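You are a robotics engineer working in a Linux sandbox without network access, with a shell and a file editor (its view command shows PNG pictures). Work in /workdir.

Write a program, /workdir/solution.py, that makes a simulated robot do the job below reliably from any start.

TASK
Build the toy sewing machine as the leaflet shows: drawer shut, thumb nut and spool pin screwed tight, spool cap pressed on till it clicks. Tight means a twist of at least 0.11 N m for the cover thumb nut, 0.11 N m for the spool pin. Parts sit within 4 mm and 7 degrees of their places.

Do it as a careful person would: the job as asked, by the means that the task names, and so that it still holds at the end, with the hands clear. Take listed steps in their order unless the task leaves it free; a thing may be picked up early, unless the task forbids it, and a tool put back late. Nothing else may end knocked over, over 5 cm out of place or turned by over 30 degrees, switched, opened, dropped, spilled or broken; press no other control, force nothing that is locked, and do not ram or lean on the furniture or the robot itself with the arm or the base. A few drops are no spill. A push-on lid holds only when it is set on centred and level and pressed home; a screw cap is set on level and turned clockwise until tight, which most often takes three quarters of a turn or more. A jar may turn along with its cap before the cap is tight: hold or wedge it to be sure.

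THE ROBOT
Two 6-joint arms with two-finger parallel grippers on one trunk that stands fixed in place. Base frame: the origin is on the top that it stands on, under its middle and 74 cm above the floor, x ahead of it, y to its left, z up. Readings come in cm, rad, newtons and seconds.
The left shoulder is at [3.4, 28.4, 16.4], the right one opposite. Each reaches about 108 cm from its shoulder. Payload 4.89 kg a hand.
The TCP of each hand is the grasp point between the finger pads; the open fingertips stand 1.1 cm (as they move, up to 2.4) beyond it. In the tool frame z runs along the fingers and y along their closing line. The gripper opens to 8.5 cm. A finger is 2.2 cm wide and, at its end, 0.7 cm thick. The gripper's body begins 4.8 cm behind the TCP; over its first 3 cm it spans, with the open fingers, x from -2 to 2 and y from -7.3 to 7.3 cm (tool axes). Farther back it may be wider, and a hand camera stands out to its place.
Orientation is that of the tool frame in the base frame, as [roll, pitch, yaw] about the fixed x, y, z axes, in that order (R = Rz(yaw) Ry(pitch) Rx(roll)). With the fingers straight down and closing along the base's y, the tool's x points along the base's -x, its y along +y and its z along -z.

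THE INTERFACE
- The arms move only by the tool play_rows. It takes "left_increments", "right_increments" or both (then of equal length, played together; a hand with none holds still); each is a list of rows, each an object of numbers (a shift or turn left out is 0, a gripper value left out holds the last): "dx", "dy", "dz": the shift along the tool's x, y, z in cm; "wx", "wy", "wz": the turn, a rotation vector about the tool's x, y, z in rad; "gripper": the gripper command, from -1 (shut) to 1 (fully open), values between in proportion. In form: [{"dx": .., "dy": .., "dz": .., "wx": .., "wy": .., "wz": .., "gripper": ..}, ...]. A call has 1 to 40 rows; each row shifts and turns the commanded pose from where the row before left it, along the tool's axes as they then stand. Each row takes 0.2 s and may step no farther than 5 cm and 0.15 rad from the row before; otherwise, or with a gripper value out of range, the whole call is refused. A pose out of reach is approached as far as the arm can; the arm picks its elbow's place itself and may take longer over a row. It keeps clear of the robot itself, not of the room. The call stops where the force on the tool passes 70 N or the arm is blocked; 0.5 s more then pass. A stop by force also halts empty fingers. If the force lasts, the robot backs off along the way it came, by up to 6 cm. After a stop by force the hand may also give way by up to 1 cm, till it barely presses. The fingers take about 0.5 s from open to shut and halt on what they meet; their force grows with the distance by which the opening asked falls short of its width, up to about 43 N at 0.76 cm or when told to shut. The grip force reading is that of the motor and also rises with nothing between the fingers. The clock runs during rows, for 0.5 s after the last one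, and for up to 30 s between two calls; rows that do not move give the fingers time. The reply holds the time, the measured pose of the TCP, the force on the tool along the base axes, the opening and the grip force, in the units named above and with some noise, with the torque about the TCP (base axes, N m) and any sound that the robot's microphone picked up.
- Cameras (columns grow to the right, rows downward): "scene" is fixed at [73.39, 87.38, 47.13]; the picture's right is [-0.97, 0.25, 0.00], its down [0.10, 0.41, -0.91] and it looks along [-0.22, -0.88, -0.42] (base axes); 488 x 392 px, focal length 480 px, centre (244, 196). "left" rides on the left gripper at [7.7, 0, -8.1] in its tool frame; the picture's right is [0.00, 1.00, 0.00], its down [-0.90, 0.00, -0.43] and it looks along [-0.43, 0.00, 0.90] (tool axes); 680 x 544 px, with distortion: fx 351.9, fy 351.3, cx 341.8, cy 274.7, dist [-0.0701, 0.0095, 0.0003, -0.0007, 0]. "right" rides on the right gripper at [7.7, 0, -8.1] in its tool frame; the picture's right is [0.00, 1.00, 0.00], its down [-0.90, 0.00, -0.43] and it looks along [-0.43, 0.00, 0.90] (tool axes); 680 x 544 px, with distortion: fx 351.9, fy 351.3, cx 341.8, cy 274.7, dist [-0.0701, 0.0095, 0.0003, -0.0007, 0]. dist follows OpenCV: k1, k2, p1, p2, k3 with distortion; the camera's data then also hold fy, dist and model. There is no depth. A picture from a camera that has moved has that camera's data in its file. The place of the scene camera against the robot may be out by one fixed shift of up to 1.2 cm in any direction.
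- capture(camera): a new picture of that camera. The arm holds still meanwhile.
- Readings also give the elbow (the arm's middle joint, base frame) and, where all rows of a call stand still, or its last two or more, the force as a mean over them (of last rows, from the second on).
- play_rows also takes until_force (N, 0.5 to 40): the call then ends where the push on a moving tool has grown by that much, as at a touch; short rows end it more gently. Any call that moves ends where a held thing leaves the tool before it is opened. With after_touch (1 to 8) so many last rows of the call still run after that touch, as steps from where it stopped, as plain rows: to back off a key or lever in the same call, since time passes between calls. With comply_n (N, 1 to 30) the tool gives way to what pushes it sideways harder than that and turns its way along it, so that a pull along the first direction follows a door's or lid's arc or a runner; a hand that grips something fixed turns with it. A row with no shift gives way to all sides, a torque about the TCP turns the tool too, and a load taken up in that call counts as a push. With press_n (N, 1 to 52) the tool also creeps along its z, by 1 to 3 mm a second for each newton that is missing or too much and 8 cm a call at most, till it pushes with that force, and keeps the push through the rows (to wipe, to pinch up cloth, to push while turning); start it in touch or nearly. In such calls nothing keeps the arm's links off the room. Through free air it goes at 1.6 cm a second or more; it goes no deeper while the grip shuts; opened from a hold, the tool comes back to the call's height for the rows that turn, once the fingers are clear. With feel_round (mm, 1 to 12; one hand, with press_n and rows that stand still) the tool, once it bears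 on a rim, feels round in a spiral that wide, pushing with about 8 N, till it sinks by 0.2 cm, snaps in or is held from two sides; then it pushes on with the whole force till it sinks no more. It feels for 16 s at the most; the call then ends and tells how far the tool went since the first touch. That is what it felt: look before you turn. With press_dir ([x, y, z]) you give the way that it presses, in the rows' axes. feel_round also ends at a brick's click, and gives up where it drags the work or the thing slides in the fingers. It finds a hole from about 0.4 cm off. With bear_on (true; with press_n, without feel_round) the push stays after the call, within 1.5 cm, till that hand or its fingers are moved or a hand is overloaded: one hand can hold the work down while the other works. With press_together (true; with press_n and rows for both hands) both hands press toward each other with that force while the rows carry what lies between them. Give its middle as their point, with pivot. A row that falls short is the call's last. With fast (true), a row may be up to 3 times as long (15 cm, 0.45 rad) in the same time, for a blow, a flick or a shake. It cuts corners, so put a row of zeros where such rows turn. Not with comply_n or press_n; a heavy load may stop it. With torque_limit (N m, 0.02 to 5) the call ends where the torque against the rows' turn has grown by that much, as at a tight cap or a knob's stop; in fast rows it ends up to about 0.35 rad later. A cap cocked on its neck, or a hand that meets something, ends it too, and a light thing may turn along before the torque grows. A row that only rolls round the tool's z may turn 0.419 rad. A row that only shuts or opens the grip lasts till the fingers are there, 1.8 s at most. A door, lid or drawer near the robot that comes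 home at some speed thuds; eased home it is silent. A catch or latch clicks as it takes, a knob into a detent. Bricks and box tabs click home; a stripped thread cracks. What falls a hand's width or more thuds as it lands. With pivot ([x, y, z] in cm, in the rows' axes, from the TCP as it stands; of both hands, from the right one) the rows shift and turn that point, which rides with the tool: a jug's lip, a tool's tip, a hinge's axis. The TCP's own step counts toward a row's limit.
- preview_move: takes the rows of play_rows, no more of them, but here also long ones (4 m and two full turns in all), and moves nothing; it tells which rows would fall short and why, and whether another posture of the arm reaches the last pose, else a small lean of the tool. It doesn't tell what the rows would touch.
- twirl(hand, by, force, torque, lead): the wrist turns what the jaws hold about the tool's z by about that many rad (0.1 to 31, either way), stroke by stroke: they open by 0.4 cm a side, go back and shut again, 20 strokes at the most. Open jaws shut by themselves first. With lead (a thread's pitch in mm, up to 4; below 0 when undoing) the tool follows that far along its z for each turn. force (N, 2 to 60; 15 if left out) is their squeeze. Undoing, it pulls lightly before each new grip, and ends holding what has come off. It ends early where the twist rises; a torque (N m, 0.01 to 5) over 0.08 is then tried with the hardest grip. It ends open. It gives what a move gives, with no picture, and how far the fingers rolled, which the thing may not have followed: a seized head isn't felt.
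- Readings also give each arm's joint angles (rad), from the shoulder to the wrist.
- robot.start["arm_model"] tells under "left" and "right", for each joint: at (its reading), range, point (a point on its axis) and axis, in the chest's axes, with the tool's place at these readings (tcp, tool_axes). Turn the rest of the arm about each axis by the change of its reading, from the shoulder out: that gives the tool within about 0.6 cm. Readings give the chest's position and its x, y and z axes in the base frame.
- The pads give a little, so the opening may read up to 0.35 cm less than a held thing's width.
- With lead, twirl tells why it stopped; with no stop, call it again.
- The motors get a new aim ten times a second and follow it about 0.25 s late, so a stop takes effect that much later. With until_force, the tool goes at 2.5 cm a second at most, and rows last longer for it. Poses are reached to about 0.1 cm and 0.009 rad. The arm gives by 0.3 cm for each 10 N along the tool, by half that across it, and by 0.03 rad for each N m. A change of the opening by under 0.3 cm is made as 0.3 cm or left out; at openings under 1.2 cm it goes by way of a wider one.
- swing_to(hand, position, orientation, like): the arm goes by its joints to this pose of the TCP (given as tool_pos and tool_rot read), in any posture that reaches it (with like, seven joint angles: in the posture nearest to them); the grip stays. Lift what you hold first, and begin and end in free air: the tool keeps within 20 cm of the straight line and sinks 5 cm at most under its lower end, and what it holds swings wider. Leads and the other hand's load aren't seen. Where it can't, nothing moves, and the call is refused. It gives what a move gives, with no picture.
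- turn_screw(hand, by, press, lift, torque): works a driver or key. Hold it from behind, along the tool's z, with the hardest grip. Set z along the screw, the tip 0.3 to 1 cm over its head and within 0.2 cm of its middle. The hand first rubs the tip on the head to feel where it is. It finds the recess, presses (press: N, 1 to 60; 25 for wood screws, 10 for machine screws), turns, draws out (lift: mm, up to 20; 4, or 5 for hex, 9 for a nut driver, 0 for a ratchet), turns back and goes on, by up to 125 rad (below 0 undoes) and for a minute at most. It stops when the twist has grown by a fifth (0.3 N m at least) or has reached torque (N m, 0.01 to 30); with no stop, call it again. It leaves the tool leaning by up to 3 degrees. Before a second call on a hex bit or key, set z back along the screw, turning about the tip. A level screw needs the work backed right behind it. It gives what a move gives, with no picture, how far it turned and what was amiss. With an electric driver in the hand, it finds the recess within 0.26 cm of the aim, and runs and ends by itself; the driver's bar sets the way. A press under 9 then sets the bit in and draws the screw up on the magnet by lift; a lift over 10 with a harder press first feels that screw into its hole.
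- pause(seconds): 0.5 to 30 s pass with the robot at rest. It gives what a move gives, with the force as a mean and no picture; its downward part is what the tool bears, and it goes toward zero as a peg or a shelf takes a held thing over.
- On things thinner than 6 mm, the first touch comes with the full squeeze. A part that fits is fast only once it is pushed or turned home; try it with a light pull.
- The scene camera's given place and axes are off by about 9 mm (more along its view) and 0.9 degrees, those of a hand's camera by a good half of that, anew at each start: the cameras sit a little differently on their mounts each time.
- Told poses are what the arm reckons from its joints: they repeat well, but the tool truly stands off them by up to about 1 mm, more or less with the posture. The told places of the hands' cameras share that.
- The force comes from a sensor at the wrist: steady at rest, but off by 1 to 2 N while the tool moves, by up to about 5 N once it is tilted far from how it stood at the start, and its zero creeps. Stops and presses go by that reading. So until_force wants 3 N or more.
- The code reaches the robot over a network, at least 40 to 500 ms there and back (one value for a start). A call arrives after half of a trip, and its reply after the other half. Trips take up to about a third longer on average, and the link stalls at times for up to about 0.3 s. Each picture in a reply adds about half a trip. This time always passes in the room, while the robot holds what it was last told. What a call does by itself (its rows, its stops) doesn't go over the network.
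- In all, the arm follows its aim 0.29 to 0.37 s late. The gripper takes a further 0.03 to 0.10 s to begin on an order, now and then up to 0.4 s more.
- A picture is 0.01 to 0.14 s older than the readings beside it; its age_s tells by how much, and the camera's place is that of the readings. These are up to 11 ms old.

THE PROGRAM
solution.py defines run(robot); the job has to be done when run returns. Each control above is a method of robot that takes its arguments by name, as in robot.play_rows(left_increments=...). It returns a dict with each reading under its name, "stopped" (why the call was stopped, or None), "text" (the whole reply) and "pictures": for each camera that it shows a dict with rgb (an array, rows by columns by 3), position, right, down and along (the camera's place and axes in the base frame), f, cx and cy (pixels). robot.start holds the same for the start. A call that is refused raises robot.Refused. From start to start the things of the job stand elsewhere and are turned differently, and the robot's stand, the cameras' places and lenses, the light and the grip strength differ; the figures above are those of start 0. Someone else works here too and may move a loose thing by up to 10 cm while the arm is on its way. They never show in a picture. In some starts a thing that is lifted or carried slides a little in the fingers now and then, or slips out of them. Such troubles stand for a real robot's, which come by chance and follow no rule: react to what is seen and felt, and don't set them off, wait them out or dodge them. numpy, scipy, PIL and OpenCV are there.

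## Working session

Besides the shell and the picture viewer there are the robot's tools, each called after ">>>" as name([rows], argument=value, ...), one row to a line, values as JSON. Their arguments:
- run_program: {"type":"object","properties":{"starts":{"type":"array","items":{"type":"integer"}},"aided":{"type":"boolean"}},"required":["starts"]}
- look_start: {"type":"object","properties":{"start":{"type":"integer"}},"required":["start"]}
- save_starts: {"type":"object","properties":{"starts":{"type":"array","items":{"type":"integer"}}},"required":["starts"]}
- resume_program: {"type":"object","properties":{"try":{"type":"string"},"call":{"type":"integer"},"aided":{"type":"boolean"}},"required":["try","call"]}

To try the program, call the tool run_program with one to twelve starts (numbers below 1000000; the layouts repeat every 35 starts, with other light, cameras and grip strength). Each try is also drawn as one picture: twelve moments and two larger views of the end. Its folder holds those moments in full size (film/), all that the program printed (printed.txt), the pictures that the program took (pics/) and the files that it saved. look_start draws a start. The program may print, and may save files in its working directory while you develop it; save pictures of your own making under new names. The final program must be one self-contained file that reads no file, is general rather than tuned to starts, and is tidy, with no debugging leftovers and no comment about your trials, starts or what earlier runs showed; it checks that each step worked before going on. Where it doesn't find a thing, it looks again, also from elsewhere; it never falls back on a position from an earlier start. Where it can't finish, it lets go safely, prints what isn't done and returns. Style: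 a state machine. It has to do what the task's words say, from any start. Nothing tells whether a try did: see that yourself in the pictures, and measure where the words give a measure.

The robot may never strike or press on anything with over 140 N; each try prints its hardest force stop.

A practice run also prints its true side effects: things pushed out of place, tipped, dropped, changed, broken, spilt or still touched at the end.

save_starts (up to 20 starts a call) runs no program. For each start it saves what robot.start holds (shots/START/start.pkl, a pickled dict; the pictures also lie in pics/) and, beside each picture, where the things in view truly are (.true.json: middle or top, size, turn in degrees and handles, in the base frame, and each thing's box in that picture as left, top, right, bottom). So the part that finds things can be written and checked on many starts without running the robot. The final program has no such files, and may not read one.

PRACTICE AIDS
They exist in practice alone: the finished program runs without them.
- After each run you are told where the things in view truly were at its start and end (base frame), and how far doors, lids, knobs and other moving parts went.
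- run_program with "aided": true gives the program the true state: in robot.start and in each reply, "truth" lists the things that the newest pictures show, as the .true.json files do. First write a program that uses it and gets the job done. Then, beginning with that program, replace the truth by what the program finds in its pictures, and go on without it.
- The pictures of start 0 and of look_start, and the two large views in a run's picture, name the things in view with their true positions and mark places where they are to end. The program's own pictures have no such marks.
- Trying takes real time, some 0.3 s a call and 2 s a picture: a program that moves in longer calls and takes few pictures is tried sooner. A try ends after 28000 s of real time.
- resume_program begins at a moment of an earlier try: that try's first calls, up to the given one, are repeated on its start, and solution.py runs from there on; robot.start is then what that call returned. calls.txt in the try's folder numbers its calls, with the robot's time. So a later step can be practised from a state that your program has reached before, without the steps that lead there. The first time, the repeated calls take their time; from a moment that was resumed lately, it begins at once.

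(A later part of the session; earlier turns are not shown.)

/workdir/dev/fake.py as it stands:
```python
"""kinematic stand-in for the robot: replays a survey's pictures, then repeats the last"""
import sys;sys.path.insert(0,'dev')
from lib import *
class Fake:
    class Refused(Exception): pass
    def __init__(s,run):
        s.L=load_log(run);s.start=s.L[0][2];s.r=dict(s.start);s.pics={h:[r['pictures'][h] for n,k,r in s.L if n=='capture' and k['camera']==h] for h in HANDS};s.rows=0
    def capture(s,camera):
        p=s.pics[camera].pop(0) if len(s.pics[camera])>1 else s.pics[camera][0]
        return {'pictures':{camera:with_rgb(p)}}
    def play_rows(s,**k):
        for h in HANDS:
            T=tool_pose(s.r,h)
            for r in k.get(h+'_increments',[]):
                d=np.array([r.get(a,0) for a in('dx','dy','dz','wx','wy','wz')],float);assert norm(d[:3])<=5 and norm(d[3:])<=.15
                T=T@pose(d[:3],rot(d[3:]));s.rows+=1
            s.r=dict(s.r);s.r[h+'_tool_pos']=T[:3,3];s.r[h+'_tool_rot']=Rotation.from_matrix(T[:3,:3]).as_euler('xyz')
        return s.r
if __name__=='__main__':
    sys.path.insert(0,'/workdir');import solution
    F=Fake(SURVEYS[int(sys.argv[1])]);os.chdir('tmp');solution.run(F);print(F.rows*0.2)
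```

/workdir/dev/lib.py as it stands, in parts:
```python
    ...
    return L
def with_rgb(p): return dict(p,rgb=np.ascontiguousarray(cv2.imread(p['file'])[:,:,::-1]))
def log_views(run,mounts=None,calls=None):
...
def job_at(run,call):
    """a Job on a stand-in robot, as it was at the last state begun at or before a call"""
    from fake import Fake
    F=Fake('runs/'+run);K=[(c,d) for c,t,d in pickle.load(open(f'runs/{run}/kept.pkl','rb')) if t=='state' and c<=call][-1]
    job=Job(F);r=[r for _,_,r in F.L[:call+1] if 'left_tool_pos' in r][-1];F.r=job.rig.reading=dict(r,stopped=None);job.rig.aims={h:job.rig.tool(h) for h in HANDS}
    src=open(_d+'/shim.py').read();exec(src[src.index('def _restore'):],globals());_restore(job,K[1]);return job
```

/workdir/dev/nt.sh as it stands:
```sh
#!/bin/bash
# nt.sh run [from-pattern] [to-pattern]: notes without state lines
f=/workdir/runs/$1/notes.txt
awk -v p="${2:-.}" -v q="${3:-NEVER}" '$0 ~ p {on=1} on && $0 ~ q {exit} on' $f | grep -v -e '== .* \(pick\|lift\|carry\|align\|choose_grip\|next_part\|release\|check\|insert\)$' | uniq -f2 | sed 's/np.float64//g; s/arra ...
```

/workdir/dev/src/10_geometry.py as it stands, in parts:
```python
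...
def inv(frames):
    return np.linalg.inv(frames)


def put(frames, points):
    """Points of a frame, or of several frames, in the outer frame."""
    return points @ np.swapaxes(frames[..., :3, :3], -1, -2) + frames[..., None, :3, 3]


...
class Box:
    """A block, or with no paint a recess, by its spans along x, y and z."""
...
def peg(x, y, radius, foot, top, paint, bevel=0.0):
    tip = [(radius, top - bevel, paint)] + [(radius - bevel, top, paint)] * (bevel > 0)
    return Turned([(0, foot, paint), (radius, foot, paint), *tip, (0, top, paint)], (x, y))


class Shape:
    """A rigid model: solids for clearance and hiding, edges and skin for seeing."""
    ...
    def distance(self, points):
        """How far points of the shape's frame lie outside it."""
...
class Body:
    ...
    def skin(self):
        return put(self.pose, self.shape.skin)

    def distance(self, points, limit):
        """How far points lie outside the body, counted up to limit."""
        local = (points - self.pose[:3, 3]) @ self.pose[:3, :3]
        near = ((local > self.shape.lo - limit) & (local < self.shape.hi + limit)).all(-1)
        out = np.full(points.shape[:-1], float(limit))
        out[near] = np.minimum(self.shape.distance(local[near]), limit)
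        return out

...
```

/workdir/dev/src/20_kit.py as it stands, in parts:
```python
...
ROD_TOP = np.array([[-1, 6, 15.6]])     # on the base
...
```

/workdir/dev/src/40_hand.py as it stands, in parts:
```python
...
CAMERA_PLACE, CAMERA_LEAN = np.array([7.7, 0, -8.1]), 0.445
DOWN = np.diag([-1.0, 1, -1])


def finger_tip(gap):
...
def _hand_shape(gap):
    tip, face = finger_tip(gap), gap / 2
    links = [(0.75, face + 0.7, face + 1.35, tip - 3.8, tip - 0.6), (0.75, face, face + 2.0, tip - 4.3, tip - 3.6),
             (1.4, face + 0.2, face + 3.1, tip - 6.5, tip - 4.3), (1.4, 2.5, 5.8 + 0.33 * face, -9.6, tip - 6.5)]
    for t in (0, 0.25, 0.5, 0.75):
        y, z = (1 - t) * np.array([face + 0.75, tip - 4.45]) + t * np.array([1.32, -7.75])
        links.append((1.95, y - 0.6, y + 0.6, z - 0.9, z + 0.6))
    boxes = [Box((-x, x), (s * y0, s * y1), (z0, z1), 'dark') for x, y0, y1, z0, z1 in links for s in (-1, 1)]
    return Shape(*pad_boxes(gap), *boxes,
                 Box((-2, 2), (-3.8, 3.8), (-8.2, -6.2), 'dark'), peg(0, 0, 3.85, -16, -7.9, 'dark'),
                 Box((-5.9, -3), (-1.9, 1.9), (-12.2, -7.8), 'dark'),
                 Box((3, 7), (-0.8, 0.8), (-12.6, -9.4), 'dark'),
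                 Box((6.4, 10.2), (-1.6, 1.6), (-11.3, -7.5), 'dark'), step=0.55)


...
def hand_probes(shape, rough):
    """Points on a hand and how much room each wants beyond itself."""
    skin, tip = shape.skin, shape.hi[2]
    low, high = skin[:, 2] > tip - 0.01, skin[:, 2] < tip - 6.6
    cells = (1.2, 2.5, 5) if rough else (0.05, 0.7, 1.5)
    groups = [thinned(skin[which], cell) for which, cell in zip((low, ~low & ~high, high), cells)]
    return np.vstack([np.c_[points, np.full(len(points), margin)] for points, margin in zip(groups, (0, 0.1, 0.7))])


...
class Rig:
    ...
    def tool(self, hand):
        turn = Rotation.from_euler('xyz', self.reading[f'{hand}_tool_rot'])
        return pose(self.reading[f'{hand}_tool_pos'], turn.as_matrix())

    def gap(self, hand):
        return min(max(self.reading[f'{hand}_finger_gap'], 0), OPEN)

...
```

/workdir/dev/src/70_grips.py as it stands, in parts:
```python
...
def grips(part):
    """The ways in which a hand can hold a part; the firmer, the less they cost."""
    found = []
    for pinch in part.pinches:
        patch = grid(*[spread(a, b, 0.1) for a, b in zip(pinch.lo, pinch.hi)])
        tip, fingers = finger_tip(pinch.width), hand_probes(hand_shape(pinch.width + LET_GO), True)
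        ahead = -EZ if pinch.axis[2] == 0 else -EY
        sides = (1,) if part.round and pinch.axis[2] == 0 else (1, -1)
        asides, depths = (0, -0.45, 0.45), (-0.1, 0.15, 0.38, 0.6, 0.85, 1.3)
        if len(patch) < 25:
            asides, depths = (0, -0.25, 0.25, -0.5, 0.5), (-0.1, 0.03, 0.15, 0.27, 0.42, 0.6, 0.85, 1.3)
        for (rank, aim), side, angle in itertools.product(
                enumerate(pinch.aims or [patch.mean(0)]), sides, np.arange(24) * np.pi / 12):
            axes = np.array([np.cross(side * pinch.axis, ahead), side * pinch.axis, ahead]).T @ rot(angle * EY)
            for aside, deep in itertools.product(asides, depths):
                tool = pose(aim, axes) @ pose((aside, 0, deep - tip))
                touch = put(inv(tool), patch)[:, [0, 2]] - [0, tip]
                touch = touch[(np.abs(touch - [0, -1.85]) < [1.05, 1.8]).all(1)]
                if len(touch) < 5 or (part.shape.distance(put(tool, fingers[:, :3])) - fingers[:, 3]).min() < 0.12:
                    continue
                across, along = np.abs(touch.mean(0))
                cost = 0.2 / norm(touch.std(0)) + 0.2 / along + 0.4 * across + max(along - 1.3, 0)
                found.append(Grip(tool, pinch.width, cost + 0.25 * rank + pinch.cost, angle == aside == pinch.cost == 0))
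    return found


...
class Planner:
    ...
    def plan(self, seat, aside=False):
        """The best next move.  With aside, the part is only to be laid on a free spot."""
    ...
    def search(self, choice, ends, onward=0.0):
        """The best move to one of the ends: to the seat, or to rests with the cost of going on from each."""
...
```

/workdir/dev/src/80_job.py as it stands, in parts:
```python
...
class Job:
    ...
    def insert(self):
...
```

>>> run_program(starts=[0,1,12,13,19], aided=true)

```text
start 0: the program ran to its end; ended at 1240 s after 430 calls; force stops 0; side effects: toy bed is still touched; toy pillar is still touched; picture: runs/021_start0/film.png
truly, at the start (base frame, cm): toy drawer middle [57.5, -28.5, 2.0], turned -148.0 degrees; toy bobbin middle [45.0, 43.7, 1.1], turned 23.0 degrees; toy needle plate middle [54.5, -15.0, 2.2], turned 90.0 degrees; toy thimble middle [60.4, 20.9, 0.9], turned 81.0 degrees; toy pincushion middle [57.9, 8.0, 2.5], turned -75.0 degrees; toy pillar middle [38.3, 25.5, 4.9], turned -106.0 degrees; tension knob middle [52.4, 36.5, 4.0], turned 90.0 degrees; toy arm middle [33.5, -20.6, 4.6], turned 90.0 degrees; handwheel shaft middle [47.0, -19.9, 4.1], turned 90.0 degrees; top cover middle [40.5, -23.0, 1.7], turned 90.0 degrees; needle bar middle [34.0, 32.4, 6.0], turned 90.0 degrees; presser bar middle [34.0, 37.6, 6.7], turned 90.0 degrees; toy spool middle [29.8, 1.5, 3.2], turned -108.0 degrees; cover thumb nut middle [54.4, 42.2, 1.7], turned -131.0 degrees; spool pin middle [48.9, 30.0, 2.2], turned 123.0 degrees; spool cap middle [51.7, 0.2, 1.7], turned -78.0 degrees
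truly, at the end (base frame, cm): toy drawer middle [43.9, 5.2, 2.6], turned 89.0 degrees; toy needle plate middle [40.0, -2.2, 4.9], turned -91.0 degrees; toy thimble middle [44.4, 5.3, 5.5], turned -115.0 degrees; toy pincushion middle [36.1, 5.4, 5.9], turned -133.0 degrees; toy pillar middle [40.3, 11.8, 8.6], turned 89.0 degrees; tension knob middle [52.5, 36.5, 4.0], turned 95.0 degrees; toy arm middle [33.5, -20.6, 4.6], turned 90.0 degrees; handwheel shaft middle [47.0, -19.9, 4.1], turned 90.0 degrees; top cover middle [40.5, -23.0, 1.7], turned 90.0 degrees; needle bar middle [34.0, 32.4, 6.0], turned 90.0 degrees; presser bar middle [34.0, 37.6, 6.7], turned 90.0 degrees; toy spool middle [29.8, 1.5, 3.2], turned -108.0 degrees; cover thumb nut middle [54.4, 42.2, 1.7], turned -131.0 degrees; spool pin middle [48.9, 30.0, 2.3], turned 122.0 degrees; spool cap middle [53.0, 14.9, 1.7], turned -43.0 degrees; toy machine bed middle [40.2, 4.8, 8.8], turned 89.0 degrees
thimble: it is not to be seen in the fingers
pillar: it sticks short of its seat
pillar: it does not go into its seat
pillar: it does not go into its seat
pillar: it does not go into its seat
pillar: it does not go into its seat
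dev stop
calls 431 cpu 127

start 1: the program ran to its end; ended at 788 s after 303 calls; force stops 0; side effects: toy pillar is still touched; picture: runs/021_start1/film.png
truly, at the start (base frame, cm): toy drawer middle [55.3, -47.1, 2.0], turned -85.0 degrees; toy bobbin middle [63.2, -2.8, 1.6], turned -59.0 degrees; toy needle plate middle [59.5, -30.0, 2.2], turned 90.0 degrees; toy thimble middle [44.1, 24.9, 2.1], turned 176.0 degrees; toy pincushion middle [60.8, 27.4, 2.5], turned -82.0 degrees; toy pillar middle [38.4, 11.4, 4.9], turned -12.0 degrees; tension knob middle [57.4, 21.5, 4.0], turned 90.0 degrees; toy arm middle [28.6, -42.9, 3.4], turned 147.0 degrees; handwheel shaft middle [52.0, -34.9, 4.1], turned 90.0 degrees; top cover middle [45.5, -38.0, 1.7], turned 90.0 degrees; needle bar middle [39.0, 17.4, 6.0], turned 90.0 degrees; presser bar middle [39.0, 22.6, 6.7], turned 90.0 degrees; toy spool middle [55.3, 9.8, 3.2], turned -127.0 degrees; cover thumb nut middle [50.4, 26.7, 1.7], turned 82.0 degrees; spool pin middle [58.4, 1.0, 2.2], turned -157.0 degrees; spool cap middle [56.8, -20.5, 1.7], turned 110.0 degrees
truly, at the end (base frame, cm): toy drawer middle [48.2, -8.9, 2.6], turned 92.0 degrees; toy bobbin middle [44.7, -16.5, 3.6], turned 33.0 degrees; toy needle plate middle [44.7, -16.5, 4.9], turned -88.0 degrees; toy thimble middle [48.7, -8.9, 5.5], turned 167.0 degrees; toy pincushion middle [40.4, -9.1, 5.9], turned -175.0 degrees; toy pillar middle [45.9, 10.4, 6.1], turned 60.0 degrees; tension knob middle [57.5, 21.5, 4.0], turned 92.0 degrees; toy arm middle [28.6, -42.9, 3.4], turned 147.0 degrees; handwheel shaft middle [52.0, -34.9, 4.1], turned 90.0 degrees; top cover middle [45.5, -38.0, 1.7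], turned 90.0 degrees; needle bar middle [39.0, 17.4, 6.0], turned 90.0 degrees; presser bar middle [39.0, 22.6, 6.7], turned 90.0 degrees; toy spool middle [55.3, 9.8, 3.2], turned -127.0 degrees; cover thumb nut middle [50.4, 26.7, 1.7], turned 82.0 degrees; spool pin middle [58.4, 1.0, 2.3], turned -162.0 degrees; spool cap middle [56.8, -20.5, 1.7], turned 110.0 degrees
pillar: it does not go into its seat
pillar: it does not go into its seat
pillar: it has slid in the fingers, or its seat has moved
pillar: it sticks short of its seat
pillar: it has slid in the fingers, or its seat has moved
dev stop
calls 304 cpu 91

start 12: the program ran to its end; ended at 1337 s after 506 calls; force stops 0; side effects: toy bed is still touched; toy pillar is still touched; picture: runs/021_start12/film.png
truly, at the start (base frame, cm): toy drawer middle [57.1, -39.3, 1.7], turned -44.0 degrees; toy bobbin middle [33.4, 24.5, 1.0], turned 91.0 degrees; toy needle plate middle [59.5, -20.0, 2.2], turned 90.0 degrees; toy thimble middle [66.6, -2.4, 0.9], turned 87.0 degrees; toy pincushion middle [54.7, 15.8, 2.5], turned -26.0 degrees; toy pillar middle [50.2, 29.2, 4.9], turned -57.0 degrees; tension knob middle [57.4, 31.5, 4.0], turned 90.0 degrees; toy arm middle [38.0, -29.5, 4.6], turned 87.0 degrees; handwheel shaft middle [52.0, -24.9, 4.1], turned 90.0 degrees; top cover middle [45.5, -28.0, 1.7], turned 90.0 degrees; needle bar middle [39.0, 27.4, 6.0], turned 90.0 degrees; presser bar middle [39.0, 32.6, 6.7], turned 90.0 degrees; toy spool middle [56.6, -12.6, 3.2], turned -44.0 degrees; cover thumb nut middle [42.8, 34.2, 1.7], turned 167.0 degrees; spool pin middle [63.3, 36.1, 2.2], turned -101.0 degrees; spool cap middle [59.5, 7.1, 1.7], turned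 78.0 degrees
truly, at the end (base frame, cm): toy drawer middle [48.6, 0.1, 2.6], turned 88.0 degrees; toy needle plate middle [44.5, -7.1, 4.9], turned -92.0 degrees; toy thimble middle [49.0, 0.2, 5.5], turned -62.0 degrees; toy pincushion middle [40.7, 0.5, 5.9], turned -42.0 degrees; toy pillar middle [45.0, 6.8, 8.7], turned 88.0 degrees; tension knob middle [57.5, 31.5, 4.0], turned 95.0 degrees; toy arm middle [38.0, -29.5, 4.6], turned 87.0 degrees; handwheel shaft middle [52.0, -24.9, 4.1], turned 90.0 degrees; top cover middle [45.5, -28.0, 1.7], turned 90.0 degrees; needle bar middle [39.0, 27.4, 6.0], turned 90.0 degrees; presser bar middle [39.0, 32.6, 6.7], turned 90.0 degrees; toy spool middle [56.6, -12.6, 3.2], turned -44.0 degrees; cover thumb nut middle [42.8, 34.2, 1.7], turned 167.0 degrees; spool pin middle [63.4, 36.1, 2.2], turned -101.0 degrees; spool cap middle [59.5, 7.1, 1.7], turned 78.0 degrees; toy machine bed middle [44.7, -0.1, 8.8], turned 88.0 degrees
bobbin: the fingers met something
bobbin: the fingers met something
drawer: the right hand fell short: stopped in row 5 (right hand): the held thing left the tool; the commanded pose is now the measured one
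pillar: it does not go into its seat
pillar: it does not go into its seat
pillar: it did not come away
pillar: it does not go into its seat
pillar: it does not go into its seat
dev stop
calls 507 cpu 168

start 13: the program ran to its end; ended at 1397 s after 542 calls; force stops 0; side effects: none; picture: runs/021_start13/film.png
truly, at the start (base frame, cm): toy drawer middle [56.5, -36.0, 2.0], turned -84.0 degrees; toy bobbin middle [47.2, 38.7, 1.2], turned -104.0 degrees; toy needle plate middle [59.5, -20.0, 2.2], turned 90.0 degrees; toy thimble middle [53.1, 25.7, 2.1], turned -65.0 degrees; toy pincushion middle [53.4, 21.0, 2.5], turned 4.0 degrees; toy pillar middle [38.9, 21.8, 4.9], turned -99.0 degrees; tension knob middle [57.4, 31.5, 4.0], turned 90.0 degrees; toy arm middle [38.5, -25.6, 4.6], turned 90.0 degrees; handwheel shaft middle [64.9, -1.8, 2.2], turned -169.0 degrees; top cover middle [45.5, -28.0, 1.7], turned 90.0 degrees; needle bar middle [39.0, 27.4, 6.0], turned 90.0 degrees; presser bar middle [39.0, 32.6, 6.7], turned 90.0 degrees; toy spool middle [67.2, 7.3, 1.5], turned 77.0 degrees; cover thumb nut middle [35.4, 33.7, 1.7], turned 80.0 degrees; spool pin middle [60.0, 15.6, 2.3], turned 53.0 degrees; spool cap middle [57.2, 5.5, 1.7], turned 135.0 degrees
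truly, at the end (base frame, cm): toy drawer middle [48.6, 0.2, 2.6], turned 89.0 degrees; toy needle plate middle [44.6, -7.3, 4.9], turned 89.0 degrees; toy thimble middle [49.1, 0.2, 5.5], turned -46.0 degrees; toy pincushion middle [40.8, 0.4, 5.9], turned -2.0 degrees; toy pillar middle [45.0, 6.8, 8.3], turned 89.0 degrees; tension knob middle [47.1, 6.8, 8.2], turned 91.0 degrees; toy arm middle [44.7, -0.3, 12.8], turned 88.0 degrees; handwheel shaft middle [45.7, 3.9, 13.2], turned 88.0 degrees; top cover middle [44.8, 2.2, 14.6], turned 88.0 degrees; needle bar middle [39.0, 27.4, 6.0], turned 90.0 degrees; presser bar middle [39.0, 32.6, 6.7], turned 90.0 degrees; toy spool middle [67.2, 7.3, 1.5], turned 77.0 degrees; cover thumb nut middle [35.4, 33.7, 1.7], turned 80.0 degrees; spool pin middle [60.0, 15.7, 2.3], turned 59.0 degrees; spool cap middle [57.0, 10.0, 1.7], turned 76.0 degrees; toy machine bed middle [44.8, -0.2, 8.8], turned 89.0 degrees
bobbin: it has moved
drawer: it has slid in the fingers, or its seat has moved
drawer: it does not go into its seat
nut: the fingers met something
nut: no way to move it
nut: no way to move it
nut: no way to move it
nut: no way to move it
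dev stop
calls 543 cpu 208

start 19: the program ran to its end; ended at 246 s after 96 calls; force stops 0; side effects: none; picture: runs/021_start19/film.png
truly, at the start (base frame, cm): toy drawer middle [64.2, -19.3, 1.8], turned 11.0 degrees; toy bobbin middle [61.5, 33.9, 1.6], turned 169.0 degrees; toy needle plate middle [59.5, -10.0, 2.2], turned 90.0 degrees; toy thimble middle [34.7, 50.6, 0.9], turned -1.0 degrees; toy pincushion middle [60.7, 47.8, 2.5], turned -76.0 degrees; toy pillar middle [48.3, 39.8, 4.9], turned 145.0 degrees; tension knob middle [57.4, 41.5, 4.0], turned 90.0 degrees; toy arm middle [38.5, -15.6, 4.6], turned 90.0 degrees; handwheel shaft middle [52.0, -14.9, 4.1], turned 90.0 degrees; top cover middle [45.5, -18.0, 1.7], turned 90.0 degrees; needle bar middle [39.0, 37.4, 6.0], turned 90.0 degrees; presser bar middle [39.0, 42.6, 6.7], turned 90.0 degrees; toy spool middle [63.3, 2.2, 3.2], turned -119.0 degrees; cover thumb nut middle [62.8, 41.0, 1.7], turned -95.0 degrees; spool pin middle [34.0, 21.5, 2.2], turned 61.0 degrees; spool cap middle [58.9, 10.6, 1.7], turned 89.0 degrees
truly, at the end (base frame, cm): toy drawer middle [64.2, -19.3, 1.8], turned 11.0 degrees; toy bobbin middle [45.5, 3.0, 3.6], turned 149.0 degrees; toy needle plate middle [59.5, -10.0, 2.2], turned 90.0 degrees; toy pincushion middle [60.7, 47.8, 2.5], turned -76.0 degrees; toy pillar middle [48.3, 39.8, 4.9], turned 145.0 degrees; tension knob middle [57.4, 41.5, 4.0], turned 90.0 degrees; toy arm middle [38.5, -15.6, 4.6], turned 90.0 degrees; handwheel shaft middle [52.0, -14.9, 4.1], turned 90.0 degrees; top cover middle [45.5, -18.0, 1.7], turned 90.0 degrees; toy spool middle [63.3, 2.2, 3.2], turned -119.0 degrees; cover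 thumb nut middle [62.8, 41.0, 1.7], turned -95.0 degrees; spool pin middle [34.0, 21.5, 2.2], turned 61.0 degrees; spool cap middle [58.9, 10.6, 1.7], turned 89.0 degrees; toy machine project board middle [49.0, 10.0, 2.6], turned 90.0 degrees; toy machine bed middle [45.5, 10.0, 8.8], turned 90.0 degrees; toy machine leaflet middle [21.2, -0.4, 13.3], turned 90.0 degrees
cap: no view of it
cap: no view of it
cap: no view of it
cap: no view of it
cap: no view of it
dev stop
calls 97 cpu 253
```

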